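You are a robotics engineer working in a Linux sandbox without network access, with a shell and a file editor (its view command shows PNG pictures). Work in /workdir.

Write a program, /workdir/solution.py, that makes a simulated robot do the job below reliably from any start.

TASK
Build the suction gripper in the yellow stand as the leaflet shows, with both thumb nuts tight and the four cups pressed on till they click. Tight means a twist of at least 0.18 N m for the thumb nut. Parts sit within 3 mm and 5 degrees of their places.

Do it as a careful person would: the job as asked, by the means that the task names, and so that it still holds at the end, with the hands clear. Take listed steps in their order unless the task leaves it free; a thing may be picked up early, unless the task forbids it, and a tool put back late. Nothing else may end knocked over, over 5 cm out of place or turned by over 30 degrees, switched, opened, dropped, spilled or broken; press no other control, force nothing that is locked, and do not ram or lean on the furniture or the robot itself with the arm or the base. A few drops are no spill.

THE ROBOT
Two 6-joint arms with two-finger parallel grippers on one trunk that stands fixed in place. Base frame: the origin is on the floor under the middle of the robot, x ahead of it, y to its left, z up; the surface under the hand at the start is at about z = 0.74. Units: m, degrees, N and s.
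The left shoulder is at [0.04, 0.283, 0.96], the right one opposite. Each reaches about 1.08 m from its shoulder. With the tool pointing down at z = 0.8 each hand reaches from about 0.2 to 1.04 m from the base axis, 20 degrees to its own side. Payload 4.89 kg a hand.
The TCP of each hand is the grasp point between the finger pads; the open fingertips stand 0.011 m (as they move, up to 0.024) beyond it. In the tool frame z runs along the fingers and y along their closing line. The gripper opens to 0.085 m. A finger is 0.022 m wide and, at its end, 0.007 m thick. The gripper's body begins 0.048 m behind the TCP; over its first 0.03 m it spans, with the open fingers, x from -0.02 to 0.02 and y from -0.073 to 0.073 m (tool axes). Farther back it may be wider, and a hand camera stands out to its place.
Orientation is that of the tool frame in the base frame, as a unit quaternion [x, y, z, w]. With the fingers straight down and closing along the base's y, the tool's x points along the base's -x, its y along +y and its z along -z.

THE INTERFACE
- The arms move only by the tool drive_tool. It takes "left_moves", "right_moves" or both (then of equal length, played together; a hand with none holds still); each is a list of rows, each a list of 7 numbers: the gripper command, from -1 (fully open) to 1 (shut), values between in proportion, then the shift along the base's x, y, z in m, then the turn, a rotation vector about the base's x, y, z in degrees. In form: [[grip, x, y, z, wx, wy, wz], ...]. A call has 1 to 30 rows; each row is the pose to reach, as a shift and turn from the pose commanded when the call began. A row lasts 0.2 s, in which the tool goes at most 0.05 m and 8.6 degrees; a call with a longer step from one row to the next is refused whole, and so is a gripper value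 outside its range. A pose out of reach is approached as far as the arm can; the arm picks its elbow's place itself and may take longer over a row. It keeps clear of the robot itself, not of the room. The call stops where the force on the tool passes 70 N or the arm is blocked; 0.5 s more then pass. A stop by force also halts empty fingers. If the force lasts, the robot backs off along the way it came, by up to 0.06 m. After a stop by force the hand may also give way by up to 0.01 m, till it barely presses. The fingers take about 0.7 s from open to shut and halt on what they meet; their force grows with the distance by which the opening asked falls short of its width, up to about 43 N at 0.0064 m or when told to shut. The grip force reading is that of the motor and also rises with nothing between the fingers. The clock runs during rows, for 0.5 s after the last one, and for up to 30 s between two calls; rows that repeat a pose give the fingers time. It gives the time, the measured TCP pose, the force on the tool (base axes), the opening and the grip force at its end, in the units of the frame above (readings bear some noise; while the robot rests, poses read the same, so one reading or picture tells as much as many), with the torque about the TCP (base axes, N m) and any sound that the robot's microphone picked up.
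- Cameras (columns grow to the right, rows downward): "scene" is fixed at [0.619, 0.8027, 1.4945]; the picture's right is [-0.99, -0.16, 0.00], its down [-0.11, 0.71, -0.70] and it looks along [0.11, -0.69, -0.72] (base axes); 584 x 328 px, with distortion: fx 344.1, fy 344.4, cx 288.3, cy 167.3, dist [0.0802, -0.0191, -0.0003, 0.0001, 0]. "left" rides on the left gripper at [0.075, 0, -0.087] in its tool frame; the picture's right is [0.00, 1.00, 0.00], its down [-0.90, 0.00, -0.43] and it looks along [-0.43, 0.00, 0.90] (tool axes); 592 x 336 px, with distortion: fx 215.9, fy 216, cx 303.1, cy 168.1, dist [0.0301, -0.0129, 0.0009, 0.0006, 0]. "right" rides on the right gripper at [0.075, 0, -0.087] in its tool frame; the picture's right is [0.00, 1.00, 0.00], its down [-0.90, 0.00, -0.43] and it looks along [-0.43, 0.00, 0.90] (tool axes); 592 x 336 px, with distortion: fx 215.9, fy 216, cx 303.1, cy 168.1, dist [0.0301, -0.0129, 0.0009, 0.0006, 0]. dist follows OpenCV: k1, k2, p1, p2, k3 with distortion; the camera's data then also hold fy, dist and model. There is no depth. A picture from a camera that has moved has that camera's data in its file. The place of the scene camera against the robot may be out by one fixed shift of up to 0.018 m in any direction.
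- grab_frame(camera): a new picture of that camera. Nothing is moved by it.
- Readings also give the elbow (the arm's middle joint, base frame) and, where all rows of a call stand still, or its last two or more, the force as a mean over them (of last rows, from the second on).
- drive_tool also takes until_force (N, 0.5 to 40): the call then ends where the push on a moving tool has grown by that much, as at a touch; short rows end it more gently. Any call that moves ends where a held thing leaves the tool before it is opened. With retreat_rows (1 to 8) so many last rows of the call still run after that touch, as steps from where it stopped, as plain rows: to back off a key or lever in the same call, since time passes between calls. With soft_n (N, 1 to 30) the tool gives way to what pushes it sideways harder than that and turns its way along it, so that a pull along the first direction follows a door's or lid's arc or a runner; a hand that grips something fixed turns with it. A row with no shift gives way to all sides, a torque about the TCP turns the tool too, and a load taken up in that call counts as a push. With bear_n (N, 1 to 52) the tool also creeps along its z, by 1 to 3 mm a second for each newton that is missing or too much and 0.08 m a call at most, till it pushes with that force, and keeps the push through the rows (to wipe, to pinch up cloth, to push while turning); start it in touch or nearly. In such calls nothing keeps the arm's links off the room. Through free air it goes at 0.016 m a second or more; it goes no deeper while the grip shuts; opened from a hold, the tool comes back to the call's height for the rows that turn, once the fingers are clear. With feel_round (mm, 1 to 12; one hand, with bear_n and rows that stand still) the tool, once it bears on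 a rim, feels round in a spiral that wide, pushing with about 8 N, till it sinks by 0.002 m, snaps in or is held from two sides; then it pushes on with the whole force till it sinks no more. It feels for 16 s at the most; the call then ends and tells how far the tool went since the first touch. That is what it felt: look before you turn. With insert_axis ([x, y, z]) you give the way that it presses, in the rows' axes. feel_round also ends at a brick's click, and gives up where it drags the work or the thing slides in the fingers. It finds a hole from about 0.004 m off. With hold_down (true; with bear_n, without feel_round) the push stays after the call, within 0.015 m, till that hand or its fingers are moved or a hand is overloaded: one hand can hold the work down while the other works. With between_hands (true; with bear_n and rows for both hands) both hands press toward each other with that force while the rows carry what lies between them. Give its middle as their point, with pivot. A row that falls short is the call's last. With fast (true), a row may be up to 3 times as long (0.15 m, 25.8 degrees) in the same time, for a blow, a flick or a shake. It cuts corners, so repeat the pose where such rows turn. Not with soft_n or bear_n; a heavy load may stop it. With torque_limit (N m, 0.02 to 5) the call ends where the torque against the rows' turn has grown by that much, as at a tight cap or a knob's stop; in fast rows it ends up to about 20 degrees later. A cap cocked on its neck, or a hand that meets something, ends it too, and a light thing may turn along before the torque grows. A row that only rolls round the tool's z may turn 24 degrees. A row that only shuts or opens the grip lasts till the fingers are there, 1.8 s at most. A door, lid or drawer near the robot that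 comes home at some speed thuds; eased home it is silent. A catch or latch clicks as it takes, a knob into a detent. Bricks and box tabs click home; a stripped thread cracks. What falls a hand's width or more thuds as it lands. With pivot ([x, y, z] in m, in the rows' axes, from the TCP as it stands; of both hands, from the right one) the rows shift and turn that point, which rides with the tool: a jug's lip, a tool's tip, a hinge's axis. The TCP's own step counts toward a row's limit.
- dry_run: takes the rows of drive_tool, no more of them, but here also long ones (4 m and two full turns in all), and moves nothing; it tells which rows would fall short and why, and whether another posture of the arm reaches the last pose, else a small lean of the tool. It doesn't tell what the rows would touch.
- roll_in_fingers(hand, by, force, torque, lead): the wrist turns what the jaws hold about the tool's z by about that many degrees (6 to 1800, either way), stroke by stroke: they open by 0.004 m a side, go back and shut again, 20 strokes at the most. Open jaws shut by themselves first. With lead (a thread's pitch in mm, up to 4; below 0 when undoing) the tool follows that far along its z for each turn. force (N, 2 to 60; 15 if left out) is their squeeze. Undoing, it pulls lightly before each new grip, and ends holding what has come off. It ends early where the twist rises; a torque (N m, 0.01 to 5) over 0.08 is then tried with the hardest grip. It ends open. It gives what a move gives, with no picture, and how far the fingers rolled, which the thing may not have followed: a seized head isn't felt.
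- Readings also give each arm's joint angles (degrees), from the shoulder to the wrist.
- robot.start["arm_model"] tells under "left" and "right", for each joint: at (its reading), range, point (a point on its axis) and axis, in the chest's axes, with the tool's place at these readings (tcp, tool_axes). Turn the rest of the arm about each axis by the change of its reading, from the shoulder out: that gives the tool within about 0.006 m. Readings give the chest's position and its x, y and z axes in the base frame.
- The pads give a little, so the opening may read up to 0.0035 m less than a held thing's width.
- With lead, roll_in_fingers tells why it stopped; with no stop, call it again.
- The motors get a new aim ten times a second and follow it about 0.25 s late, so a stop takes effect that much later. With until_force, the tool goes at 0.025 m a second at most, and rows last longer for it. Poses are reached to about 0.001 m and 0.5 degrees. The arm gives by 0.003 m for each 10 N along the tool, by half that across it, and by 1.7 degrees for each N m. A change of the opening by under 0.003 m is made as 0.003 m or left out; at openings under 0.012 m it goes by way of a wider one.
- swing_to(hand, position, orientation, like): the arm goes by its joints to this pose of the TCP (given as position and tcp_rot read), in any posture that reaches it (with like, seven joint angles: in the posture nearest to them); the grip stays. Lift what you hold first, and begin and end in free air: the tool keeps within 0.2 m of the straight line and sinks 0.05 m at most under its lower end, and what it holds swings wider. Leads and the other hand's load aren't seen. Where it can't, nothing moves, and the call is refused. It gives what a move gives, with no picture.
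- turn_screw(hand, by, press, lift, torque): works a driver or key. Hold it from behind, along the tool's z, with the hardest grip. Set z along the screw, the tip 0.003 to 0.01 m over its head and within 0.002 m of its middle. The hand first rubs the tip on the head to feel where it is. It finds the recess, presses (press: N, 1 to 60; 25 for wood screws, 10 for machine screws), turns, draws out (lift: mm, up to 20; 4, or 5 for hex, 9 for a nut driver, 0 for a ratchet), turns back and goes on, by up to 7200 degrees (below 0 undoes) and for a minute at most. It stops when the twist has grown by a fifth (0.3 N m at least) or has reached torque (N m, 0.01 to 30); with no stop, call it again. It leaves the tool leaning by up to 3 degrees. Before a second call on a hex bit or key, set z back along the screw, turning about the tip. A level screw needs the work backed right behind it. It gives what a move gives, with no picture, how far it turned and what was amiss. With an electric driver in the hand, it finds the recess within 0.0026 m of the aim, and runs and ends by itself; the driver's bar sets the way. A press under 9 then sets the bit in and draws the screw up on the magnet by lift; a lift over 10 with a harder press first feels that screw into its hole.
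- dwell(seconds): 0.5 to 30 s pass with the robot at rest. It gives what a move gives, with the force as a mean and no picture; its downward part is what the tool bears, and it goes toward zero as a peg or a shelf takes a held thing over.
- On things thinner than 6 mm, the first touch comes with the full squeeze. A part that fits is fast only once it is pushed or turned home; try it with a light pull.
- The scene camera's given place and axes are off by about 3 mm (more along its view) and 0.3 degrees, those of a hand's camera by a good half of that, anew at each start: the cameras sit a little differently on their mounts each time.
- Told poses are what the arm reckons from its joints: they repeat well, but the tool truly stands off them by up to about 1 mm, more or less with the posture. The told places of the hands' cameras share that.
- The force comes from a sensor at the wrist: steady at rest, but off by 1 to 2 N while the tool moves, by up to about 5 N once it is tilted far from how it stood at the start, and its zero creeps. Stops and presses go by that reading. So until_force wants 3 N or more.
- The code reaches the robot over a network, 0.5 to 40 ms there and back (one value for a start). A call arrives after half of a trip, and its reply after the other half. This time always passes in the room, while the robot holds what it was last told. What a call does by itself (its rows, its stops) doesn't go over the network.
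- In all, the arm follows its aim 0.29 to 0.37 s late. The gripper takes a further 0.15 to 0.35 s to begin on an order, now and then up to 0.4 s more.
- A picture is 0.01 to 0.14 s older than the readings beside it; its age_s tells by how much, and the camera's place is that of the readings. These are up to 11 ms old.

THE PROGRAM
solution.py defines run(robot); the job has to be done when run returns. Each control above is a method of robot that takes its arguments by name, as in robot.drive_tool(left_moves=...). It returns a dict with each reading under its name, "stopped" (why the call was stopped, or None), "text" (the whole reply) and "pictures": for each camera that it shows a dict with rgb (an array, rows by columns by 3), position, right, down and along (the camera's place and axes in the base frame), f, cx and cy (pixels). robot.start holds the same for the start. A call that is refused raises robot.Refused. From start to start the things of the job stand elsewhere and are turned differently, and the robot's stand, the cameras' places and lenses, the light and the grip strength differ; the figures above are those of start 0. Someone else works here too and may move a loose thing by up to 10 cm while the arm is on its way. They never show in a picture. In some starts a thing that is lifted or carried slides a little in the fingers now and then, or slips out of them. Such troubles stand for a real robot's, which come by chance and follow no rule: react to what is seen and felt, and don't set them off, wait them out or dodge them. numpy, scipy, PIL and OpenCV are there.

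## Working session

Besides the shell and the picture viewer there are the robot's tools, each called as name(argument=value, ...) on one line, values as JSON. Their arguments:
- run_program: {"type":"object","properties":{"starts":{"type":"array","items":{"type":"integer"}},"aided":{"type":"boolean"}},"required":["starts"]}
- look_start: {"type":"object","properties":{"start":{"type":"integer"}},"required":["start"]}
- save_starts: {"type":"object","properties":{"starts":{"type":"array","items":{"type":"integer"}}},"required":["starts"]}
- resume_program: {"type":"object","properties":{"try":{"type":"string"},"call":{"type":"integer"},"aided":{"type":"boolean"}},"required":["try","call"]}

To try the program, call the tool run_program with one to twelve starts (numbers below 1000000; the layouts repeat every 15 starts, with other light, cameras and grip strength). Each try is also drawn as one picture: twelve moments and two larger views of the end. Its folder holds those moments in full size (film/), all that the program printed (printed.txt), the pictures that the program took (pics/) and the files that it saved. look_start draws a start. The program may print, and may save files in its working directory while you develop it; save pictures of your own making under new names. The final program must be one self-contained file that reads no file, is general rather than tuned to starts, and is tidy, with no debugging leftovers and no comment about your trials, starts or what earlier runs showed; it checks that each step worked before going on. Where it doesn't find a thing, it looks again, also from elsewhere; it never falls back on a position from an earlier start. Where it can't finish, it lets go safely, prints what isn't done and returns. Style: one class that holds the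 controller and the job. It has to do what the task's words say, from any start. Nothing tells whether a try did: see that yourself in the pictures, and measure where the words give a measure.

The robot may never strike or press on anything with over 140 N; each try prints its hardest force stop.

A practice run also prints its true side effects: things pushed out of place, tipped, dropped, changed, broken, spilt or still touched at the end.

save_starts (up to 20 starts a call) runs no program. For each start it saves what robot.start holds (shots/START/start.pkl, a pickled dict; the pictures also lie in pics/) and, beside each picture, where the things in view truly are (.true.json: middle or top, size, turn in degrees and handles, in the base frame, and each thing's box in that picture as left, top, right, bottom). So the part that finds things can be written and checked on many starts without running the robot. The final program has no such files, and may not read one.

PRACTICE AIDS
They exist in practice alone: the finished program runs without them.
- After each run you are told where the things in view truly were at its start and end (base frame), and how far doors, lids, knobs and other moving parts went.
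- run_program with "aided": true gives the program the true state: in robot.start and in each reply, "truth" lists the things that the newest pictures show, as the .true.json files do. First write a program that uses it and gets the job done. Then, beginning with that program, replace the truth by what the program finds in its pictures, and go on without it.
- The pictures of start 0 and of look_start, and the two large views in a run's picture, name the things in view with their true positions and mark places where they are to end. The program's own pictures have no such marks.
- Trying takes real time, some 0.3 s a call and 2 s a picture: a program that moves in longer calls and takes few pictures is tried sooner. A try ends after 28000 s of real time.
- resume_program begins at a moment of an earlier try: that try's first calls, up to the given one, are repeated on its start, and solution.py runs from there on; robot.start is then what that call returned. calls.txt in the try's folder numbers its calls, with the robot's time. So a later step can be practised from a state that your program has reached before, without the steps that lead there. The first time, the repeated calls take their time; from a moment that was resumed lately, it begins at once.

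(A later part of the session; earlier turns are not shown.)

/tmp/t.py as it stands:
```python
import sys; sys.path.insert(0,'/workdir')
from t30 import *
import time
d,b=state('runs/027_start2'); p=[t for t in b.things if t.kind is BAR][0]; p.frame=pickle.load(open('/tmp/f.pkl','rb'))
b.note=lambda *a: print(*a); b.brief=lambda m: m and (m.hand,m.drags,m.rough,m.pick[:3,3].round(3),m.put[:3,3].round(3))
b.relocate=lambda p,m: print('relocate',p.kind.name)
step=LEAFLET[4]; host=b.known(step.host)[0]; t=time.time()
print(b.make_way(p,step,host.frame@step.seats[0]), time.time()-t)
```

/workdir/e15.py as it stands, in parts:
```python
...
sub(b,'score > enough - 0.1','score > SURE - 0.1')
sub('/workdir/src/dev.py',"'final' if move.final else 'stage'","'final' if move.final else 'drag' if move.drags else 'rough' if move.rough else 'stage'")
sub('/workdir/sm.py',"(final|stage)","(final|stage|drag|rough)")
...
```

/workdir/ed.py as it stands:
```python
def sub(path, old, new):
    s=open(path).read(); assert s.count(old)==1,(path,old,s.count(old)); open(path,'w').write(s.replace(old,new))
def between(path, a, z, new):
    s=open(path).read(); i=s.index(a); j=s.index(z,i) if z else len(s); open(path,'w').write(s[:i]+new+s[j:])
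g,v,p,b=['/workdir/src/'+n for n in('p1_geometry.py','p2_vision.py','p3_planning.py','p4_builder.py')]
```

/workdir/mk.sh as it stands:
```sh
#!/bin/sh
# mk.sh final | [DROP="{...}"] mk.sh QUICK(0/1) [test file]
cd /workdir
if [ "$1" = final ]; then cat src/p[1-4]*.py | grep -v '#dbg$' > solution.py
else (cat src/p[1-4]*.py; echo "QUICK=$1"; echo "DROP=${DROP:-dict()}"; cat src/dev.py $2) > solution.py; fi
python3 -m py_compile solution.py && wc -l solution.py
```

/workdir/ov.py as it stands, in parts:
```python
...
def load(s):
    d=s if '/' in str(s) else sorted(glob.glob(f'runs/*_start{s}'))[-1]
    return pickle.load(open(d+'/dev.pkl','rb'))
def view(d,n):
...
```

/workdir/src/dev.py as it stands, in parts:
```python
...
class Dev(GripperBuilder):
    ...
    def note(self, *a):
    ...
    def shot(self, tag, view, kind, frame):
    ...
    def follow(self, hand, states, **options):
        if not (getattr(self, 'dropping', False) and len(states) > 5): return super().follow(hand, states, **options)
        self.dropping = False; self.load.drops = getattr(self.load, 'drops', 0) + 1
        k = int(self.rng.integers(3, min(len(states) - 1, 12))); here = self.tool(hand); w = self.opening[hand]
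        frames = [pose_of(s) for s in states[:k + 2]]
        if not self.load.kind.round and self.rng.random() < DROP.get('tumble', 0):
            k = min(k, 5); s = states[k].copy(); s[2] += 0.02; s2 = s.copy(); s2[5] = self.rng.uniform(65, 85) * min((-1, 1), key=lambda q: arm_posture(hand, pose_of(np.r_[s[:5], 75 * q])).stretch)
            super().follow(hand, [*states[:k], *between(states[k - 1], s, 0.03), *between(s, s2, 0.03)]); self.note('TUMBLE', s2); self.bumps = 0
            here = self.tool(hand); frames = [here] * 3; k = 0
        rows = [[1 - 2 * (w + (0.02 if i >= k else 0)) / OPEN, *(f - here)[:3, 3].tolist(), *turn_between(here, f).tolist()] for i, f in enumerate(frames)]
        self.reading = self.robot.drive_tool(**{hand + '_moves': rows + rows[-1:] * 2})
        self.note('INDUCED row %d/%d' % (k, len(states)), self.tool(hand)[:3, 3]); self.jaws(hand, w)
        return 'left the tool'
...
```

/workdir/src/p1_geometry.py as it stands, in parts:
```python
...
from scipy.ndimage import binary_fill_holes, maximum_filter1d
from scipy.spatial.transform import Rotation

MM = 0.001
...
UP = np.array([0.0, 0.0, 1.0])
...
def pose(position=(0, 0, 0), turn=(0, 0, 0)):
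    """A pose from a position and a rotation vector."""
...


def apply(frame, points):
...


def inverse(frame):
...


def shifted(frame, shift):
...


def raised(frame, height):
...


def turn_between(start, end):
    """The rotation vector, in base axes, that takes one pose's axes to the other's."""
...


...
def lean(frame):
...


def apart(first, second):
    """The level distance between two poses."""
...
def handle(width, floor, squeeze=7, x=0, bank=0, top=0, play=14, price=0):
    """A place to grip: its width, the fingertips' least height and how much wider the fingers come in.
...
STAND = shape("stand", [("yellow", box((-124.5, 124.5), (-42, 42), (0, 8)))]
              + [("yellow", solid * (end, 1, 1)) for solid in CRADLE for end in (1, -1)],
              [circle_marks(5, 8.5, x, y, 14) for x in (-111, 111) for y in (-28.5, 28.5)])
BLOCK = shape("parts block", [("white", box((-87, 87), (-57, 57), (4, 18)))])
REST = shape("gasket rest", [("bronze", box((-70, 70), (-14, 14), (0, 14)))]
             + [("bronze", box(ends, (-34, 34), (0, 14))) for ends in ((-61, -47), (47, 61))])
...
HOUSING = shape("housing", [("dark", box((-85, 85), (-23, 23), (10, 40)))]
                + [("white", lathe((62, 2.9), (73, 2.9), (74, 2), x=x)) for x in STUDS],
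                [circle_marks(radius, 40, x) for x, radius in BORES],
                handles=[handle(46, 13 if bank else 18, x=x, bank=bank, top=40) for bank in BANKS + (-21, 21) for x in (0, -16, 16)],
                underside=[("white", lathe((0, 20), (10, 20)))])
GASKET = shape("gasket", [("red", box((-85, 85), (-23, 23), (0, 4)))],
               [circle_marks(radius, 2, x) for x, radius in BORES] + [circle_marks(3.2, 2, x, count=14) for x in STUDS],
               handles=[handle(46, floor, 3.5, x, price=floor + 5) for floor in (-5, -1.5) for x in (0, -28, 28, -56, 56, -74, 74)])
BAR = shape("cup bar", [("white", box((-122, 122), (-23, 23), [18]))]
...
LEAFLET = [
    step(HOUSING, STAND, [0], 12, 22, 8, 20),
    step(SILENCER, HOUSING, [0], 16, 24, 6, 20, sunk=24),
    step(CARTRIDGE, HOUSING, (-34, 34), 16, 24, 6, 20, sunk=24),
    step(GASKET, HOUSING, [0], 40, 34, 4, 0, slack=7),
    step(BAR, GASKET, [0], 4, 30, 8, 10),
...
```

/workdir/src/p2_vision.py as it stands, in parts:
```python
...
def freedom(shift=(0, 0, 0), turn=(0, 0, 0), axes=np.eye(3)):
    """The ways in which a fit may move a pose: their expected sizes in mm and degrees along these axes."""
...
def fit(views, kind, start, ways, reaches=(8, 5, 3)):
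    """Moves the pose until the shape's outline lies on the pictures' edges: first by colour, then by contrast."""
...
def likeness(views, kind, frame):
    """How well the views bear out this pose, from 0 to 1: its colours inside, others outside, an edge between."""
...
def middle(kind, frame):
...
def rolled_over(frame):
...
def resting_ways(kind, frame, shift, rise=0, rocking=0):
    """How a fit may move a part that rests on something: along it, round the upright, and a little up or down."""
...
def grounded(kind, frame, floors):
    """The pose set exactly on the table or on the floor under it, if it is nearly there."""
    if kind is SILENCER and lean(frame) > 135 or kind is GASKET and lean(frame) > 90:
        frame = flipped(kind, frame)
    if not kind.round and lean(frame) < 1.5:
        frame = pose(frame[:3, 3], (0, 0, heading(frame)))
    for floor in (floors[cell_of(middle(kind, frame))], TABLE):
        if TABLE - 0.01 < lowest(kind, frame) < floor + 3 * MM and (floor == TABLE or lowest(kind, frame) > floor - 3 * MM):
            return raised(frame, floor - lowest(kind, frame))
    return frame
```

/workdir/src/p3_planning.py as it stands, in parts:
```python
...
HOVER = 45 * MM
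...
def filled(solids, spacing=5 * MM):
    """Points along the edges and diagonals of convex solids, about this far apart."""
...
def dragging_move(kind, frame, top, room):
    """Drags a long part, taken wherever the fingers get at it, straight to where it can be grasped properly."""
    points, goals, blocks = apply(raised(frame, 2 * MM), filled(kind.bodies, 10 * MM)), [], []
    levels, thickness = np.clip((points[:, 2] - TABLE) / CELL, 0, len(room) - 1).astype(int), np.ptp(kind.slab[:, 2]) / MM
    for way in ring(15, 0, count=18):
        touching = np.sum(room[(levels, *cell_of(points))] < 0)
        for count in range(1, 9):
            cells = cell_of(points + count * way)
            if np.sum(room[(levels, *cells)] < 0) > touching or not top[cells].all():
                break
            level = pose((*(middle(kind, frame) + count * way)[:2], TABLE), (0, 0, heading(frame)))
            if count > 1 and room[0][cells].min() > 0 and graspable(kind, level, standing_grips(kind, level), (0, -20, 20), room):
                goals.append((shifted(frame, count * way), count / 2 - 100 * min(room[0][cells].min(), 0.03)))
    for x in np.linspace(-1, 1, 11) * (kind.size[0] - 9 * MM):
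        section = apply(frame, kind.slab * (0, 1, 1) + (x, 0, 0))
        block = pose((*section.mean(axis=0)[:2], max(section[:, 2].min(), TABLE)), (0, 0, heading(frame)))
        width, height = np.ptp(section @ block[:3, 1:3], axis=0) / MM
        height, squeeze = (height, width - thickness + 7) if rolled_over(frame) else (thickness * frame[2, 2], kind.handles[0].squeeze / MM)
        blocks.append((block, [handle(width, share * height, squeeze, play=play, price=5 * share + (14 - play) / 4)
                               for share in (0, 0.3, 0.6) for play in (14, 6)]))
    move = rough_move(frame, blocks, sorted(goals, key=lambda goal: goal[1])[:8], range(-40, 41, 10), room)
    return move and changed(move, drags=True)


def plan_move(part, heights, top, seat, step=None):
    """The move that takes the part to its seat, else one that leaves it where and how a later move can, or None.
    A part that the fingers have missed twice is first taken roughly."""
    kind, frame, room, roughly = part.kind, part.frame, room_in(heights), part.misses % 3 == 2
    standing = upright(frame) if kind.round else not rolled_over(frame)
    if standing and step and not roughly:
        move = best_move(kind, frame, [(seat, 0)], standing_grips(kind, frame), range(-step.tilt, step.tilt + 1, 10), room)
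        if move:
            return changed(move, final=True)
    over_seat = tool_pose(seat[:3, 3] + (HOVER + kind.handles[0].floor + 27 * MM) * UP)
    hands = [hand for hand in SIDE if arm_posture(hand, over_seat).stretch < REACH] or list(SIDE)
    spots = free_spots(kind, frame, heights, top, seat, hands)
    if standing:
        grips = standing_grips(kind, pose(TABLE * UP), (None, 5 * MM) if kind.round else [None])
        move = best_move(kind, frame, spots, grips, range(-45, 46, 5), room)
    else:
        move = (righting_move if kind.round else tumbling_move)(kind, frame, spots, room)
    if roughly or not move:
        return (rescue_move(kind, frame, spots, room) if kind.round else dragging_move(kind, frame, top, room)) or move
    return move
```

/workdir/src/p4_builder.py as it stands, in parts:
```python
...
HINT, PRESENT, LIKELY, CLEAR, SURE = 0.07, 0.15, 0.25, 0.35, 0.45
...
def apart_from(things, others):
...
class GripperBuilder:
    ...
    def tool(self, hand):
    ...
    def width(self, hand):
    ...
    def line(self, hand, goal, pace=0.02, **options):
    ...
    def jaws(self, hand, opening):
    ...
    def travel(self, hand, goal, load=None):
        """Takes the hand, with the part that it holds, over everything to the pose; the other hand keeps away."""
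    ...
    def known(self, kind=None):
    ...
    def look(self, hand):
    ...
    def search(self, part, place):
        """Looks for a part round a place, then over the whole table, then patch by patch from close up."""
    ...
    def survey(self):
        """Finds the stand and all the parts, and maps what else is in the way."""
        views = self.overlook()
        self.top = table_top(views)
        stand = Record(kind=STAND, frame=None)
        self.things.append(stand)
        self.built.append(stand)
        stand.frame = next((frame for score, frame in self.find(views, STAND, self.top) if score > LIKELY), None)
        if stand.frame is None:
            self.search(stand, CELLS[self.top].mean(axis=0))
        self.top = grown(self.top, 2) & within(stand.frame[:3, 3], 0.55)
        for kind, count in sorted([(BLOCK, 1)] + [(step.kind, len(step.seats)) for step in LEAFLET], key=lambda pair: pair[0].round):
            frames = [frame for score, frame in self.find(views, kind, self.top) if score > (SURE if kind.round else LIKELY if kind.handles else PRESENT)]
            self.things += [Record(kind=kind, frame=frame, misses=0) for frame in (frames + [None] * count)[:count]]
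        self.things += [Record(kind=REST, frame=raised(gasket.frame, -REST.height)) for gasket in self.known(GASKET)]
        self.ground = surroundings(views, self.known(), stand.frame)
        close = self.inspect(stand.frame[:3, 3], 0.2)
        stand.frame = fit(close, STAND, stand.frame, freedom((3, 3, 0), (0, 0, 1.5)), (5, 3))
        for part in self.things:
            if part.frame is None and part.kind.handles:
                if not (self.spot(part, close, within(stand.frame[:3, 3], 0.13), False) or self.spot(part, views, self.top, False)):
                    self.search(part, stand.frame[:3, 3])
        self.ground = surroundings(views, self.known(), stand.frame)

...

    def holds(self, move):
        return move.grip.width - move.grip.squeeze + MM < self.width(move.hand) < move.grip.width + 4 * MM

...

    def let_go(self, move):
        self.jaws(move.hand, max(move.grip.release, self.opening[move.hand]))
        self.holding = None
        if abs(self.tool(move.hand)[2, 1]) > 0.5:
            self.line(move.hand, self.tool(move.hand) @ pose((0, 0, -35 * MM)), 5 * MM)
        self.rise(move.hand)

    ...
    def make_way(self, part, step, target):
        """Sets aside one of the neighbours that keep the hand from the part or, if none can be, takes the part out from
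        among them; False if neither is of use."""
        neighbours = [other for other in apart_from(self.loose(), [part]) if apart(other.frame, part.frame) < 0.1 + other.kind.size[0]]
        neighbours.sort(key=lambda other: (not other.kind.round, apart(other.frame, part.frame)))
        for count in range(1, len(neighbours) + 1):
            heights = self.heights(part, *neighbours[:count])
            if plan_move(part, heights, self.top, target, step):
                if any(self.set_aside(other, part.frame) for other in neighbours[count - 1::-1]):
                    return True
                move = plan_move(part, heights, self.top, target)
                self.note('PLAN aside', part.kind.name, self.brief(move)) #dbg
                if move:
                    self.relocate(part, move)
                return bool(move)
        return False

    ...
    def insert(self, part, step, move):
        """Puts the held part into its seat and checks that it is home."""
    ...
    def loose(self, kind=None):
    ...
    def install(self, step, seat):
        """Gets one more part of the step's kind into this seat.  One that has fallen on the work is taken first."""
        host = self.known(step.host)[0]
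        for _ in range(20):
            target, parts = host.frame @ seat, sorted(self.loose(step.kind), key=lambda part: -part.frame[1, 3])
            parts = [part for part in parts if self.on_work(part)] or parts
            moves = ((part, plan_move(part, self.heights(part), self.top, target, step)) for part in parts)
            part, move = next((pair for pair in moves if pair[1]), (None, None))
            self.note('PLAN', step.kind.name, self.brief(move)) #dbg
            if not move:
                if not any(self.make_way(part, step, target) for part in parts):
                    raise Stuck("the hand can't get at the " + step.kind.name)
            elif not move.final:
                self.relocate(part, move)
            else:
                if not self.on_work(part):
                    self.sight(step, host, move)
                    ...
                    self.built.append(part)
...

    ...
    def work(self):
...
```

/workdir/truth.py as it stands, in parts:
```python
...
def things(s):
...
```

```bash
cd /workdir; rm -rf src_old4; cp -r src src_old4; cat > /tmp/e.py <<'E'
import sys; sys.path.insert(0,'/workdir')
from ed import *
sub(g,"handles=[handle(46, floor, 3.5, x, price=floor + 5) for floor in (-5, -1.5)","handles=[handle(46, floor, 3.5, x, price=(floor + 10) / 2) for floor in (-10, -1.5)")
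sub(g,"step(GASKET, HOUSING, [0], 40, 34, 4, 0, slack=7)","step(GASKET, HOUSING, [0], 40, 34, 4, 0, slack=12)")
sub(p,"""        height, squeeze = (height, width - thickness + 7) if rolled_over(frame) else (thickness * frame[2, 2], kind.handles[0].squeeze / MM)
        blocks.append((block, [handle(width, share * height, squeeze, play=play,""","""        height = height if rolled_over(frame) else thickness * frame[2, 2]
        blocks.append((block, [handle(width, share * height, kind.handles[0].squeeze / MM, play=play,""")
sub(p,"def plan_move(part,","""def misses(part):
    \"\"\"How often the part has been gone for where it still is.\"\"\"
    return sum(apart(frame, part.frame) < 10 * MM for frame in part.tried)


def gap_between(first, second):
    return cdist(*(apply(thing.frame, filled(thing.kind.bodies, 10 * MM)) for thing in (first, second))).min()


def plan_move(part,""")
sub(p,"part.misses % 3 == 2","misses(part) % 3 == 2")
sub(g,"from scipy.spatial.transform","from scipy.spatial.distance import cdist\nfrom scipy.spatial.transform")
sub(b,"frame=frame, misses=0)","frame=frame, tried=[])")
between(b,"    def holds(self, move):","    def let_go(",'''    def bears(self, hand):
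        """Whether something keeps the fingers from closing as far as they were told."""
        return self.width(hand) > self.opening[hand] + MM

    def holds(self, move):
        return self.bears(move.hand) and self.width(move.hand) < move.grip.width + 4 * MM

    def grasp(self, move, goal):
        """Feels the fingers down to the tool pose and shuts them; True if they then hold the part.  Round the edge of
        a leaning part they come in along their length, and on one that may roll aside they shut bit by bit."""
        hand, grip = move.hand, move.grip
        self.line(hand, raised(goal, HOVER - 8 * MM))
        for frame in [goal @ pose((0, 0, -20 * MM))] * bool(move.rough and abs(goal[2, 1]) > 0.2) + [goal]:
            if self.line(hand, frame, 5 * MM, until_force=8):
                self.note('BLOCKED', (self.tool(hand) - goal)[:3, 3] / MM) #dbg
                return False
        self.jaws(hand, grip.width - grip.squeeze)
        while move.drags and not self.bears(hand):
            self.jaws(hand, self.opening[hand] - grip.squeeze)
        self.note('grip', self.width(hand) / MM, self.reading[hand + "_gripper_force"], (self.tool(hand) - goal)[:3, 3] / MM) #dbg
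        return self.holds(move)

    def pick(self, part, move):
        """Has a last look at the part and grasps it; if it isn't where it was thought to be, finds it again."""
        hand, kind = move.hand, part.kind
        self.opening[hand] = move.grip.opening
        self.travel(hand, raised(move.pick, HOVER))
        view = self.look(hand)
        frame = fit([view], kind, part.frame, resting_ways(kind, part.frame, 6))
        goal, there = frame @ inverse(move.held), likeness([view], kind, frame) > (LIKELY if kind.round or misses(part) > 1 else CLEAR)
        self.note('hover', likeness([view], kind, frame), (frame - part.frame)[:2, 3] / MM, turn_between(part.frame, frame)[2]); self.shot('hover', view, kind, frame) #dbg
        if there and apart(goal, move.pick) > 5 * MM:
            part.frame = frame
            return False
        part.tried.append(part.frame)
        if there and self.grasp(move, goal):
            view = self.look(hand)
            across = view.tool[:3, 1]
            frame = shifted(frame, across * ((view.tool - goal)[:3, 3] @ across))
            part.frame = fit([view], kind, frame, freedom((2, 0, 0), axes=np.c_[np.cross(across, UP), across, UP]), (4, 3))
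            part.held, self.holding = inverse(view.tool) @ part.frame, move
            self.note('held', likeness([view], kind, part.frame), (part.held - move.held)[:3, 3] / MM); self.shot('held', view, kind, part.frame) #dbg
            return True
        if there:
            self.let_go(move)
        self.search(part, middle(kind, part.frame))
        return False

''')
sub(b,"""        neighbours = [other for other in apart_from(self.loose(), [part]) if apart(other.frame, part.frame) < 0.1 + other.kind.size[0]]
        neighbours.sort(key=lambda other: (not other.kind.round, apart(other.frame, part.frame)))
""","""        neighbours = [other for other in apart_from(self.loose(), [part]) if gap_between(part, other) < 0.08]
        neighbours.sort(key=lambda other: (not other.kind.round, gap_between(part, other)))
""")
sub(b,"for _ in range(20):","for _ in range(30):")
sub(b,"""            elif not move.final:
""","""            elif misses(part) % 4 == 3:
                self.make_way(part, step, target)
                part.tried.append(part.frame)
            elif not move.final:
""")
E
python3 /tmp/e.py; grep -l misses t*.py tests/* ; sed -i 's/misses=0/tried=[]/' t*.py; ./mk.sh 1; python3 /tmp/t.py; cat runs/028_start201/calls.txt | awk '{print}' | sed -n '1,3p'; grep -n " 21[0-9]\.\| 22[0-9]\." runs/028_start201/calls.txt | head -12; ls tests
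```

```text
t13.py
t30.py
1502 solution.py
PLAN aside cup None
PLAN aside cup bar ('right', False, True, array([0.771, 0.004, 0.799]), array([ 0.713, -0.109,  0.787]))
relocate cup bar
True 3.5151073932647705
1 1.8 s drive_tool
2 4.7 s drive_tool
3 4.7 s grab_frame
123:123 210.4 s drive_tool
124:124 210.4 s grab_frame
125:125 214.2 s drive_tool
126:126 215.5 s drive_tool
127:127 217.0 s drive_tool
128:128 217.0 s grab_frame
129:129 219.2 s drive_tool
130:130 219.3 s grab_frame
131:131 223.0 s drive_tool
132:132 223.1 s grab_frame
133:133 226.9 s drive_tool
134:134 226.9 s grab_frame
cup1.py
down1.py
```

```bash
cd /workdir; head -20 tests/down1.py; grep -n "^1[4-5][0-9] " runs/028_start201/calls.txt | tr '\n' ' ' | cut -c1-700
```

```text
def TEST(b):
    h='left'; b.opening[h]=0.033; print(state_of(h,b.tool(h)).round(3), b.width(h))
    for k in range(9):
        s=b.line(h, raised(b.tool(h), -5*MM), 2.5*MM)
        print(b.tool(h)[2,3].round(4), b.reading[h+'_ft_force'], b.reading[h+'_ft_torque'], s and s[:60])
        if abs(b.reading[h+'_ft_force'][2])>12: break
    b.robot.grab_frame(camera='left'); b.robot.grab_frame(camera='scene')
140:140 240.9 s grab_frame 141:141 249.0 s drive_tool 142:142 249.0 s grab_frame 143:143 250.2 s drive_tool 144:144 252.1 s drive_tool 145:145 253.1 s drive_tool 146:146 255.6 s drive_tool 147:147 257.1 s drive_tool 148:148 259.8 s drive_tool 149:149 259.8 s grab_frame 150:150 263.6 s drive_tool 151:151 263.6 s grab_frame 152:152 269.7 s drive_tool 153:153 269.7 s grab_frame 154:154 273.5 s drive_tool 155:155 273.5 s grab_frame 156:156 280.2 s drive_tool 157:157 283.9 s drive_tool 158:158 283.9 s grab_frame 159:159 285.1 s drive_tool 
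```

```bash
cd /workdir; cat > res.py <<'E'
"""res.py RUNDIR TIME : writes tests/resume.py that restores what was known at the first picture after TIME"""
import pickle,sys,zlib,base64
d=pickle.load(open(sys.argv[1]+'/dev.pkl','rb')); p=next(p for p in d['pics'] if p['t']>=float(sys.argv[2]))
s=dict(things=p['things'],**{k:d[k] for k in('top','ground','mount','table')})
open('tests/resume.py','w').write('''
STATE=%r
def TEST(b):
    import zlib,base64
    s=pickle.loads(zlib.decompress(base64.b64decode(STATE))); K={k.name:k for k in [t.kind for t in LEAFLET]+[STAND,BLOCK,REST]}
    b.top,b.ground,b.mount,b.table_colour=s['top'],s['ground'],s['mount'],s['table']
    for k,f,built in s['things']:
        t=Record(kind=K[k],frame=f,tried=[]); b.things.append(t)
        if built:
            b.built.append(t); t.showing=next((x.showing for x in LEAFLET if x.kind is t.kind),t.kind)
    order=[STAND]+[x.kind for x in LEAFLET]; b.built.sort(key=lambda t:[k is t.kind for k in order].index(True))
    def build():
        for step in LEAFLET:
            host=b.known(step.host)[0]
            for seat in sorted(step.seats,key=lambda seat:-(host.frame@seat)[1,3])[sum(t.kind is step.kind for t in b.built):]: b.install(step,seat)
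    b.build=build; b.work()
'''%base64.b64encode(zlib.compress(pickle.dumps(s))).decode())
print([(k,f is None) for k,f,bu in p['things'] if f is None], p['t'])
E
python3 res.py runs/028_start201 283; DROP="{'stop':'thumb nut'}" ./mk.sh 1 tests/resume.py
```

```text
[] 283.9
1518 solution.py
```

resume_program(try="028_start201", call=155)

```text
start 201: the program ran to its end; ended at 439 s after 89 calls; force stops 0; side effects: none; picture: runs/029_start201/film.png
truly, at the start (base frame, m): ejector housing middle [0.949, 0.35, 0.777], turned 83.0 degrees; ejector cartridge middle [0.975, -0.262, 0.759], turned 69.0 degrees; ejector cartridge middle [0.747, -0.049, 0.759], turned 168.0 degrees; silencer middle [0.707, -0.196, 0.759], turned 105.0 degrees; gasket middle [0.755, 0.23, 0.756], turned -75.0 degrees; cup bar middle [0.68, 0.001, 0.756], turned -90.0 degrees; bronze strainer middle [0.683, -0.319, 0.75], turned -107.0 degrees; bronze strainer middle [0.86, 0.05, 0.758], turned -11.0 degrees; bronze strainer middle [0.786, -0.257, 0.75], turned 110.0 degrees; bronze strainer middle [0.766, -0.34, 0.75], turned -32.0 degrees; thumb nut middle [0.71, 0.358, 0.753], turned 13.0 degrees; thumb nut middle [1.007, 0.146, 0.753], turned 54.0 degrees; bellows cup middle [0.76, 0.102, 0.76], turned -75.0 degrees; bellows cup middle [0.85, -0.409, 0.76], turned -147.0 degrees; bellows cup middle [0.943, 0.064, 0.76], turned 146.0 degrees; bellows cup middle [0.946, -0.11, 0.76], turned 58.0 degrees
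truly, at the end (base frame, m): ejector housing middle [0.85, 0.01, 0.789], turned -90.0 degrees; gasket middle [0.849, 0.01, 0.794], turned -90.0 degrees; cup bar middle [0.849, 0.01, 0.812], turned -90.0 degrees; bronze strainer middle [0.683, -0.319, 0.75], turned -107.0 degrees; bronze strainer middle [0.861, 0.221, 0.75], turned -40.0 degrees; bronze strainer middle [0.786, -0.257, 0.75], turned 110.0 degrees; bronze strainer middle [0.766, -0.34, 0.75], turned -32.0 degrees; thumb nut middle [0.71, 0.358, 0.753], turned 13.0 degrees; thumb nut middle [1.007, 0.146, 0.753], turned 54.0 degrees; bellows cup middle [0.76, 0.102, 0.76], turned -74.0 degrees; bellows cup middle [0.85, -0.409, 0.76], turned -147.0 degrees; bellows cup middle [0.943, 0.064, 0.76], turned 146.0 degrees; bellows cup middle [0.946, -0.11, 0.76], turned 58.0 degrees; gasket rest middle [0.755, 0.23, 0.747], turned -75.0 degrees
Stopped: dev stop
Not done: 2 x thumb nut
Not done: 4 x strainer
Not done: 4 x cup
```

```bash
cd /workdir; grep -v found runs/029_start201/log.txt | cut -c1-130
```

```text
  274 PLAN gasket drag right 7.6 (0.768 -0.067 0.766 84 20_0)>(0.763 -0.097 0.766 84 20_0)
  282 hover 0.60 [2.9 -0.7] -0.57
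  303 grip 4.00 18.6 [-0.6 -0.8 0.8]
  303 held 0.00 [0.2 -0.1 0.8]
  308 SEARCH gasket [0.774 -0.019 0.740]
  327 spotted gasket 0.64 [0.774 -0.017 0.763] 88.71
  327 PLAN gasket rough right 16.6 (0.775 -0.017 0.800 83 0_1)>(0.738 -0.203 0.787 53 0_40)
  332 hover 0.78 [-0.8 0.2] 0.11
  337 grip 4.00 27.5 [-0.2 -0.2 0.2]
  337 held 0.64 [-0.4 -0.1 0.2]
  340 in hand 0.75 [-1.0 0.9 -1.4] [1.2 -0.9 -1.2]
  346 put down [0.3 -0.1 -0.2]
  351 SEARCH gasket [0.719 -0.189 0.740]
  370 spotted gasket 0.83 [0.730 -0.198 0.743] 1.67
  370 PLAN gasket final right 18.3 (0.731 -0.198 0.762 55 -0_2)>(0.850 0.010 0.813 90 0_0)
  376 sight 0.56 [-0.0 -0.4 -0.2] [-0.1 0.0 0.1]
  379 hover 0.81 [-0.4 -0.5] 0.11
  384 grip 46.1 11.4 [0.6 0.3 0.4]
  384 held 0.65 [-0.0 0.1 0.4]
  388 in hand 0.76 [0.3 0.0 -0.7] [-0.3 0.0 0.0]
  399 pressed [-0.3 0.2 0.2] (0.40 0.00 -0.40) True
  402 sits 0.71 [-0.2 -1.4 0.4]
  402 PLAN cup bar final left 18.8 (0.679 0.002 0.766 -90 0_0)>(0.850 0.010 0.822 -90 0_0)
  410 sight 0.67 [-0.4 -0.0 0.2] [-0.0 -0.0 -0.1]
  412 hover 0.64 [0.4 -0.8] -0.22
  418 grip 46.1 30.4 [-0.3 -0.3 -0.2]
  418 held 0.57 [-0.1 0.1 -0.2]
  421 in hand 0.54 [0.1 0.7 -0.3] [0.6 -0.0 -0.2]
  432 pressed [-0.3 -0.0 -0.3] (0.50 -0.10 -1.90) True
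  434 sits 0.67 [-0.4 -0.6 -1.2]
```

```bash
cd /workdir; cat > /tmp/e.py <<'E'
import sys; sys.path.insert(0,'/workdir')
from ed import *
sub(v,"if not kind.round and lean(frame) < 1.5:","if not kind.round and lean(frame) < 4 and abs(frame[2, 0]) < 0.026:")
sub('/workdir/src/dev.py',"min(len(states) - 1, 12)","min(len(states), 22)")
E
python3 /tmp/e.py; DROP="{'gasket':1,'cup bar':0.8,'housing':0.5,'stop':'thumb nut'}" ./mk.sh 1
```

```text
1502 solution.py
```

run_program(starts=[208,209,210,211,212,213,214,215])

```text
start 208: the program ran to its end; ended at 472 s after 233 calls; force stops 0; side effects: none; picture: runs/030_start208/film.png
truly, at the start (base frame, m): ejector housing middle [0.701, 0.261, 0.777], turned 97.0 degrees; ejector cartridge middle [1.002, -0.273, 0.759], turned 1.0 degrees; ejector cartridge middle [0.948, -0.286, 0.759], turned 62.0 degrees; silencer middle [0.73, 0.066, 0.759], turned 125.0 degrees; gasket middle [0.845, 0.346, 0.756], turned -78.0 degrees; cup bar middle [0.961, 0.07, 0.756], turned -101.0 degrees; bronze strainer middle [0.747, -0.005, 0.75], turned 153.0 degrees; bronze strainer middle [0.799, -0.059, 0.75], turned 123.0 degrees; bronze strainer middle [0.813, -0.268, 0.75], turned 7.0 degrees; bronze strainer middle [0.861, -0.293, 0.75], turned 110.0 degrees; thumb nut middle [0.717, 0.387, 0.753], turned -86.0 degrees; thumb nut middle [0.854, 0.486, 0.753], turned 123.0 degrees; bellows cup middle [0.671, 0.115, 0.76], turned -132.0 degrees; bellows cup middle [0.664, -0.071, 0.76], turned 90.0 degrees; bellows cup middle [0.734, -0.063, 0.76], turned 64.0 degrees; bellows cup middle [0.994, -0.21, 0.76], turned -79.0 degrees
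truly, at the end (base frame, m): ejector housing middle [0.85, 0.11, 0.789], turned 90.0 degrees; ejector cartridge middle [0.85, 0.144, 0.787], turned 60.0 degrees; ejector cartridge middle [0.85, 0.076, 0.787], turned 152.0 degrees; silencer middle [0.85, 0.11, 0.787], turned 124.0 degrees; gasket middle [0.85, 0.111, 0.794], turned -90.0 degrees; cup bar middle [0.976, 0.088, 0.757], turned -90.0 degrees; bronze strainer middle [0.747, -0.005, 0.75], turned 153.0 degrees; bronze strainer middle [0.799, -0.059, 0.75], turned 123.0 degrees; bronze strainer middle [0.813, -0.268, 0.75], turned 7.0 degrees; bronze strainer middle [0.861, -0.293, 0.75], turned 110.0 degrees; thumb nut middle [0.717, 0.387, 0.753], turned -86.0 degrees; thumb nut middle [0.854, 0.486, 0.753], turned 123.0 degrees; bellows cup middle [0.671, 0.115, 0.76], turned -132.0 degrees; bellows cup middle [0.664, -0.071, 0.76], turned 90.0 degrees; bellows cup middle [0.734, -0.063, 0.76], turned 64.0 degrees; bellows cup middle [0.994, -0.21, 0.76], turned -79.0 degrees
Stopped: the hand can't get at the cup bar
Not done: 1 x cup bar
Not done: 2 x thumb nut
Not done: 4 x strainer
Not done: 4 x cup

start 209: the program ran to its end; ended at 337 s after 200 calls; force stops 0; side effects: none; picture: runs/030_start209/film.png
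truly, at the start (base frame, m): ejector housing middle [0.931, 0.251, 0.777], turned 119.0 degrees; ejector cartridge middle [0.776, -0.223, 0.759], turned 25.0 degrees; ejector cartridge middle [0.78, 0.172, 0.759], turned 148.0 degrees; silencer middle [0.951, 0.111, 0.759], turned -141.0 degrees; gasket middle [0.756, 0.404, 0.756], turned -116.0 degrees; cup bar middle [0.717, 0.171, 0.756], turned -91.0 degrees; bronze strainer middle [0.776, -0.14, 0.75], turned 75.0 degrees; bronze strainer middle [0.976, -0.214, 0.75], turned -159.0 degrees; bronze strainer middle [0.855, 0.101, 0.758], turned 102.0 degrees; bronze strainer middle [0.656, -0.168, 0.75], turned -129.0 degrees; thumb nut middle [0.659, 0.106, 0.753], turned -91.0 degrees; thumb nut middle [0.655, 0.316, 0.753], turned -140.0 degrees; bellows cup middle [0.717, -0.037, 0.76], turned 21.0 degrees; bellows cup middle [0.954, 0.025, 0.76], turned -137.0 degrees; bellows cup middle [0.8, -0.038, 0.76], turned -13.0 degrees; bellows cup middle [0.786, -0.295, 0.76], turned -103.0 degrees
truly, at the end (base frame, m): ejector housing middle [0.851, 0.11, 0.789], turned 90.0 degrees; gasket middle [0.851, 0.11, 0.794], turned -90.0 degrees; cup bar middle [0.851, 0.11, 0.812], turned -90.0 degrees; bronze strainer middle [0.776, -0.14, 0.75], turned 75.0 degrees; bronze strainer middle [0.819, 0.32, 0.75], turned 102.0 degrees; bronze strainer middle [0.656, -0.168, 0.75], turned -129.0 degrees; thumb nut middle [0.659, 0.106, 0.753], turned -91.0 degrees; thumb nut middle [0.655, 0.316, 0.753], turned -140.0 degrees; bellows cup middle [0.717, -0.037, 0.76], turned 21.0 degrees; bellows cup middle [0.954, 0.025, 0.76], turned -137.0 degrees; bellows cup middle [0.8, -0.038, 0.76], turned -13.0 degrees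; bellows cup middle [0.786, -0.295, 0.76], turned -103.0 degrees; gasket rest middle [0.756, 0.404, 0.747], turned -115.0 degrees; medium green post middle [0.865, -0.642, 0.782], turned -90.0 degrees
Stopped: dev stop
Not done: 2 x thumb nut
Not done: 4 x strainer
Not done: 4 x cup

start 210: the program ran to its end; ended at 386 s after 209 calls; force stops 0; side effects: none; picture: runs/030_start210/film.png
truly, at the start (base frame, m): ejector housing middle [0.906, 0.318, 0.777], turned 86.0 degrees; ejector cartridge middle [0.963, 0.034, 0.759], turned 144.0 degrees; ejector cartridge middle [0.721, -0.079, 0.759], turned 118.0 degrees; silencer middle [0.987, -0.103, 0.759], turned -165.0 degrees; gasket middle [0.783, 0.418, 0.756], turned -96.0 degrees; cup bar middle [0.717, 0.091, 0.756], turned 89.0 degrees; bronze strainer middle [0.789, -0.291, 0.75], turned 144.0 degrees; bronze strainer middle [0.939, 0.159, 0.75], turned 27.0 degrees; bronze strainer middle [0.679, -0.147, 0.75], turned 10.0 degrees; bronze strainer middle [0.867, -0.044, 0.75], turned 15.0 degrees; thumb nut middle [0.904, 0.486, 0.753], turned -138.0 degrees; thumb nut middle [1.008, 0.217, 0.753], turned 132.0 degrees; bellows cup middle [0.638, 0.125, 0.76], turned 144.0 degrees; bellows cup middle [0.656, -0.066, 0.76], turned -85.0 degrees; bellows cup middle [0.787, -0.083, 0.76], turned 50.0 degrees; bellows cup middle [0.764, -0.188, 0.76], turned -42.0 degrees
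truly, at the end (base frame, m): ejector housing middle [0.851, 0.109, 0.789], turned 90.0 degrees; gasket middle [0.851, 0.109, 0.794], turned -90.0 degrees; cup bar middle [0.851, 0.109, 0.812], turned 90.0 degrees; bronze strainer middle [0.789, -0.291, 0.75], turned 144.0 degrees; bronze strainer middle [0.939, 0.159, 0.75], turned 27.0 degrees; bronze strainer middle [0.679, -0.147, 0.75], turned 10.0 degrees; bronze strainer middle [0.867, -0.044, 0.75], turned 15.0 degrees; thumb nut middle [0.904, 0.486, 0.753], turned -138.0 degrees; thumb nut middle [1.008, 0.217, 0.753], turned 132.0 degrees; bellows cup middle [0.638, 0.125, 0.76], turned 144.0 degrees; bellows cup middle [0.656, -0.066, 0.76], turned -85.0 degrees; bellows cup middle [0.787, -0.083, 0.76], turned 50.0 degrees; bellows cup middle [0.764, -0.188, 0.76], turned -42.0 degrees; gasket rest middle [0.784, 0.418, 0.747], turned -96.0 degrees; medium green post middle [0.865, -0.642, 0.782], turned -90.0 degrees
Stopped: dev stop
Not done: 2 x thumb nut
Not done: 4 x strainer
Not done: 4 x cup

start 211: the program ran to its end; ended at 419 s after 240 calls; force stops 0; side effects: none; picture: runs/030_start211/film.png
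truly, at the start (base frame, m): ejector housing middle [0.916, 0.337, 0.777], turned 105.0 degrees; ejector cartridge middle [0.69, -0.36, 0.759], turned 7.0 degrees; ejector cartridge middle [0.895, -0.241, 0.764], turned -2.0 degrees; silencer middle [0.732, -0.133, 0.759], turned 72.0 degrees; gasket middle [0.766, 0.291, 0.756], turned -111.0 degrees; cup bar middle [0.668, 0.1, 0.756], turned -89.0 degrees; bronze strainer middle [0.88, 0.202, 0.75], turned -56.0 degrees; bronze strainer middle [0.867, 0.066, 0.758], turned -33.0 degrees; bronze strainer middle [0.934, -0.069, 0.75], turned 147.0 degrees; thumb nut middle [0.676, 0.302, 0.753], turned -131.0 degrees; thumb nut middle [0.996, 0.125, 0.753], turned 133.0 degrees; bellows cup middle [0.715, -0.289, 0.76], turned -24.0 degrees; bellows cup middle [0.68, -0.102, 0.76], turned -176.0 degrees; bellows cup middle [1.0, -0.051, 0.76], turned 98.0 degrees; bellows cup middle [0.675, -0.228, 0.76], turned 178.0 degrees; white parts block middle [0.864, -0.245, 0.749], turned -87.0 degrees
truly, at the end (base frame, m): ejector housing middle [0.85, 0.059, 0.789], turned 90.0 degrees; gasket middle [0.85, 0.059, 0.794], turned -91.0 degrees; cup bar middle [0.85, 0.059, 0.812], turned -90.0 degrees; bronze strainer middle [0.88, 0.202, 0.75], turned -56.0 degrees; bronze strainer middle [0.85, 0.27, 0.75], turned -33.0 degrees; bronze strainer middle [0.934, -0.069, 0.75], turned 147.0 degrees; thumb nut middle [0.676, 0.302, 0.753], turned -131.0 degrees; thumb nut middle [0.996, 0.125, 0.753], turned 133.0 degrees; bellows cup middle [0.715, -0.289, 0.76], turned -24.0 degrees; bellows cup middle [0.68, -0.102, 0.76], turned -176.0 degrees; bellows cup middle [1.0, -0.051, 0.76], turned 98.0 degrees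; bellows cup middle [0.675, -0.228, 0.76], turned 178.0 degrees; gasket rest middle [0.767, 0.29, 0.747], turned -111.0 degrees
Stopped: dev stop
Not done: 2 x thumb nut
Not done: 4 x strainer
Not done: 4 x cup

start 212: the program ran to its end; ended at 218 s after 111 calls; force stops 0; side effects: none; picture: runs/030_start212/film.png
truly, at the start (base frame, m): ejector housing middle [0.948, 0.313, 0.777], turned -74.0 degrees; ejector cartridge middle [0.692, -0.26, 0.759], turned -122.0 degrees; ejector cartridge middle [0.797, -0.244, 0.759], turned 44.0 degrees; silencer middle [1.013, -0.002, 0.759], turned -12.0 degrees; gasket middle [0.808, 0.263, 0.756], turned -99.0 degrees; cup bar middle [0.713, 0.042, 0.756], turned -90.0 degrees; bronze strainer middle [0.944, 0.033, 0.75], turned -40.0 degrees; bronze strainer middle [1.042, -0.291, 0.75], turned -93.0 degrees; bronze strainer middle [0.765, -0.079, 0.75], turned -51.0 degrees; bronze strainer middle [0.915, -0.148, 0.75], turned -104.0 degrees; thumb nut middle [0.669, 0.272, 0.753], turned 6.0 degrees; thumb nut middle [0.724, 0.201, 0.753], turned 23.0 degrees; bellows cup middle [0.78, -0.39, 0.76], turned 55.0 degrees; bellows cup middle [0.775, 0.0, 0.76], turned 87.0 degrees; bellows cup middle [0.641, 0.055, 0.76], turned -176.0 degrees; bellows cup middle [0.786, -0.185, 0.76], turned 84.0 degrees
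truly, at the end (base frame, m): ejector housing middle [0.85, 0.01, 0.789], turned -90.0 degrees; ejector cartridge middle [0.692, -0.26, 0.759], turned -122.0 degrees; ejector cartridge middle [0.797, -0.244, 0.759], turned 44.0 degrees; silencer middle [1.048, 0.006, 0.75], turned 120.0 degrees; gasket middle [0.808, 0.263, 0.756], turned -99.0 degrees; cup bar middle [0.713, 0.042, 0.756], turned -90.0 degrees; bronze strainer middle [1.011, -0.017, 0.747], turned 172.0 degrees; bronze strainer middle [1.042, -0.291, 0.75], turned -93.0 degrees; bronze strainer middle [0.765, -0.079, 0.75], turned -51.0 degrees; bronze strainer middle [0.915, -0.148, 0.75], turned -104.0 degrees; thumb nut middle [0.724, 0.201, 0.753], turned 23.0 degrees; bellows cup middle [0.78, -0.39, 0.76], turned 55.0 degrees; bellows cup middle [0.775, 0.0, 0.76], turned 87.0 degrees; bellows cup middle [0.641, 0.055, 0.76], turned -176.0 degrees; bellows cup middle [0.786, -0.185, 0.76], turned 84.0 degrees; orange plug middle [0.695, 0.602, 0.747], turned 171.0 degrees
Stopped: the hand can't get at the silencer
Not done: 1 x silencer
Not done: 2 x cartridge
Not done: 1 x gasket
Not done: 1 x cup bar
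Not done: 2 x thumb nut
Not done: 4 x strainer
Not done: 4 x cup

start 213: the program ran to its end; ended at 375 s after 206 calls; force stops 0; side effects: none; picture: runs/030_start213/film.png
truly, at the start (base frame, m): ejector housing middle [0.952, 0.283, 0.777], turned 92.0 degrees; ejector cartridge middle [0.778, -0.382, 0.759], turned 139.0 degrees; ejector cartridge middle [0.702, -0.325, 0.759], turned -61.0 degrees; silencer middle [0.77, 0.06, 0.759], turned -70.0 degrees; gasket middle [0.764, 0.305, 0.756], turned -84.0 degrees; cup bar middle [0.692, 0.018, 0.756], turned -81.0 degrees; bronze strainer middle [0.947, -0.066, 0.75], turned 99.0 degrees; bronze strainer middle [0.707, -0.267, 0.75], turned -98.0 degrees; bronze strainer middle [0.844, 0.03, 0.758], turned 120.0 degrees; bronze strainer middle [0.782, -0.245, 0.75], turned 125.0 degrees; thumb nut middle [0.657, 0.299, 0.753], turned -109.0 degrees; thumb nut middle [0.685, 0.193, 0.753], turned -80.0 degrees; bellows cup middle [1.017, -0.221, 0.76], turned -23.0 degrees; bellows cup middle [0.942, -0.126, 0.76], turned 121.0 degrees; bellows cup middle [0.776, -0.183, 0.76], turned 101.0 degrees; bellows cup middle [0.666, -0.209, 0.76], turned 176.0 degrees
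truly, at the end (base frame, m): ejector housing middle [0.85, 0.01, 0.789], turned 90.0 degrees; gasket middle [0.851, 0.011, 0.794], turned -90.0 degrees; cup bar middle [0.851, 0.011, 0.812], turned -90.0 degrees; bronze strainer middle [0.947, -0.066, 0.75], turned 99.0 degrees; bronze strainer middle [0.707, -0.267, 0.75], turned -98.0 degrees; bronze strainer middle [0.849, 0.221, 0.75], turned 120.0 degrees; bronze strainer middle [0.782, -0.245, 0.75], turned 125.0 degrees; thumb nut middle [0.657, 0.299, 0.753], turned -109.0 degrees; thumb nut middle [0.685, 0.193, 0.753], turned -80.0 degrees; bellows cup middle [1.017, -0.221, 0.76], turned -23.0 degrees; bellows cup middle [0.776, -0.183, 0.76], turned 101.0 degrees; bellows cup middle [0.666, -0.209, 0.76], turned 176.0 degrees; gasket rest middle [0.764, 0.306, 0.747], turned -84.0 degrees
Stopped: dev stop
Not done: 2 x thumb nut
Not done: 4 x strainer
Not done: 4 x cup

start 214: the program ran to its end; ended at 259 s after 156 calls; force stops 0; side effects: none; picture: runs/030_start214/film.png
truly, at the start (base frame, m): ejector housing middle [0.961, 0.437, 0.777], turned 41.0 degrees; ejector cartridge middle [0.959, 0.08, 0.759], turned 87.0 degrees; ejector cartridge middle [0.787, -0.281, 0.759], turned -19.0 degrees; silencer middle [0.652, -0.07, 0.759], turned -143.0 degrees; gasket middle [0.815, 0.325, 0.756], turned -90.0 degrees; cup bar middle [0.739, 0.114, 0.756], turned -83.0 degrees; bronze strainer middle [0.722, -0.319, 0.75], turned -126.0 degrees; bronze strainer middle [0.688, -0.262, 0.75], turned 158.0 degrees; bronze strainer middle [0.724, -0.182, 0.75], turned -100.0 degrees; bronze strainer middle [0.826, -0.352, 0.75], turned -160.0 degrees; thumb nut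 middle [0.938, 0.2, 0.753], turned 59.0 degrees; thumb nut middle [0.689, 0.34, 0.753], turned 132.0 degrees; bellows cup middle [0.912, 0.097, 0.76], turned -94.0 degrees; bellows cup middle [0.861, -0.09, 0.76], turned -15.0 degrees; bellows cup middle [0.67, -0.182, 0.76], turned 40.0 degrees; bellows cup middle [0.791, -0.128, 0.76], turned 16.0 degrees
truly, at the end (base frame, m): ejector housing middle [0.85, 0.06, 0.789], turned -90.0 degrees; gasket middle [0.85, 0.06, 0.794], turned -90.0 degrees; cup bar middle [0.851, 0.06, 0.812], turned -90.0 degrees; bronze strainer middle [0.722, -0.319, 0.75], turned -126.0 degrees; bronze strainer middle [0.688, -0.262, 0.75], turned 158.0 degrees; bronze strainer middle [0.724, -0.182, 0.75], turned -100.0 degrees; bronze strainer middle [0.826, -0.352, 0.75], turned -160.0 degrees; thumb nut middle [0.938, 0.2, 0.753], turned 59.0 degrees; thumb nut middle [0.689, 0.34, 0.753], turned 132.0 degrees; bellows cup middle [0.912, 0.097, 0.76], turned -94.0 degrees; bellows cup middle [0.861, -0.09, 0.76], turned -15.0 degrees; bellows cup middle [0.67, -0.182, 0.76], turned 40.0 degrees; bellows cup middle [0.791, -0.128, 0.76], turned 16.0 degrees; orange plug middle [0.695, 0.652, 0.747], turned 171.0 degrees; gasket rest middle [0.814, 0.325, 0.747], turned -91.0 degrees; black plug middle [0.765, 0.647, 0.747], turned 171.0 degrees
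Stopped: dev stop
Not done: 2 x thumb nut
Not done: 4 x strainer
Not done: 4 x cup

start 215: the program ran to its end; ended at 335 s after 190 calls; force stops 0; side effects: none; picture: runs/030_start215/film.png
truly, at the start (base frame, m): ejector housing middle [0.957, 0.294, 0.777], turned 13.0 degrees; ejector cartridge middle [0.788, -0.274, 0.759], turned -158.0 degrees; ejector cartridge middle [0.696, -0.39, 0.759], turned -18.0 degrees; silencer middle [0.981, -0.344, 0.759], turned 0.0 degrees; gasket middle [0.794, 0.246, 0.756], turned -74.0 degrees; cup bar middle [0.699, 0.042, 0.756], turned -88.0 degrees; bronze strainer middle [0.763, 0.113, 0.75], turned 129.0 degrees; bronze strainer middle [0.831, -0.146, 0.75], turned -25.0 degrees; bronze strainer middle [0.869, -0.389, 0.75], turned -130.0 degrees; bronze strainer middle [0.753, -0.116, 0.75], turned 77.0 degrees; thumb nut middle [0.657, 0.264, 0.753], turned 106.0 degrees; thumb nut middle [0.905, 0.113, 0.753], turned 142.0 degrees; bellows cup middle [0.663, -0.247, 0.76], turned 136.0 degrees; bellows cup middle [0.951, -0.117, 0.76], turned -80.0 degrees; bellows cup middle [0.977, -0.047, 0.76], turned -140.0 degrees; bellows cup middle [0.738, -0.3, 0.76], turned 109.0 degrees
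truly, at the end (base frame, m): ejector housing middle [0.85, 0.01, 0.789], turned -90.0 degrees; gasket middle [0.849, 0.009, 0.794], turned -90.0 degrees; cup bar middle [0.849, 0.01, 0.812], turned -90.0 degrees; bronze strainer middle [0.763, 0.113, 0.75], turned 129.0 degrees; bronze strainer middle [0.831, -0.146, 0.75], turned -25.0 degrees; bronze strainer middle [0.869, -0.389, 0.75], turned -130.0 degrees; bronze strainer middle [0.753, -0.116, 0.75], turned 77.0 degrees; thumb nut middle [0.657, 0.264, 0.753], turned 106.0 degrees; thumb nut middle [0.904, 0.112, 0.753], turned 142.0 degrees; bellows cup middle [0.663, -0.247, 0.76], turned 136.0 degrees; bellows cup middle [0.951, -0.117, 0.76], turned -80.0 degrees; bellows cup middle [0.977, -0.047, 0.76], turned -140.0 degrees; bellows cup middle [0.738, -0.3, 0.76], turned 109.0 degrees; orange plug middle [0.695, 0.603, 0.747], turned 171.0 degrees; green plug middle [0.66, 0.673, 0.747], turned 171.0 degrees; black plug middle [0.765, 0.598, 0.747], turned 171.0 degrees
Stopped: dev stop
Not done: 2 x thumb nut
Not done: 4 x strainer
Not done: 4 x cup
```

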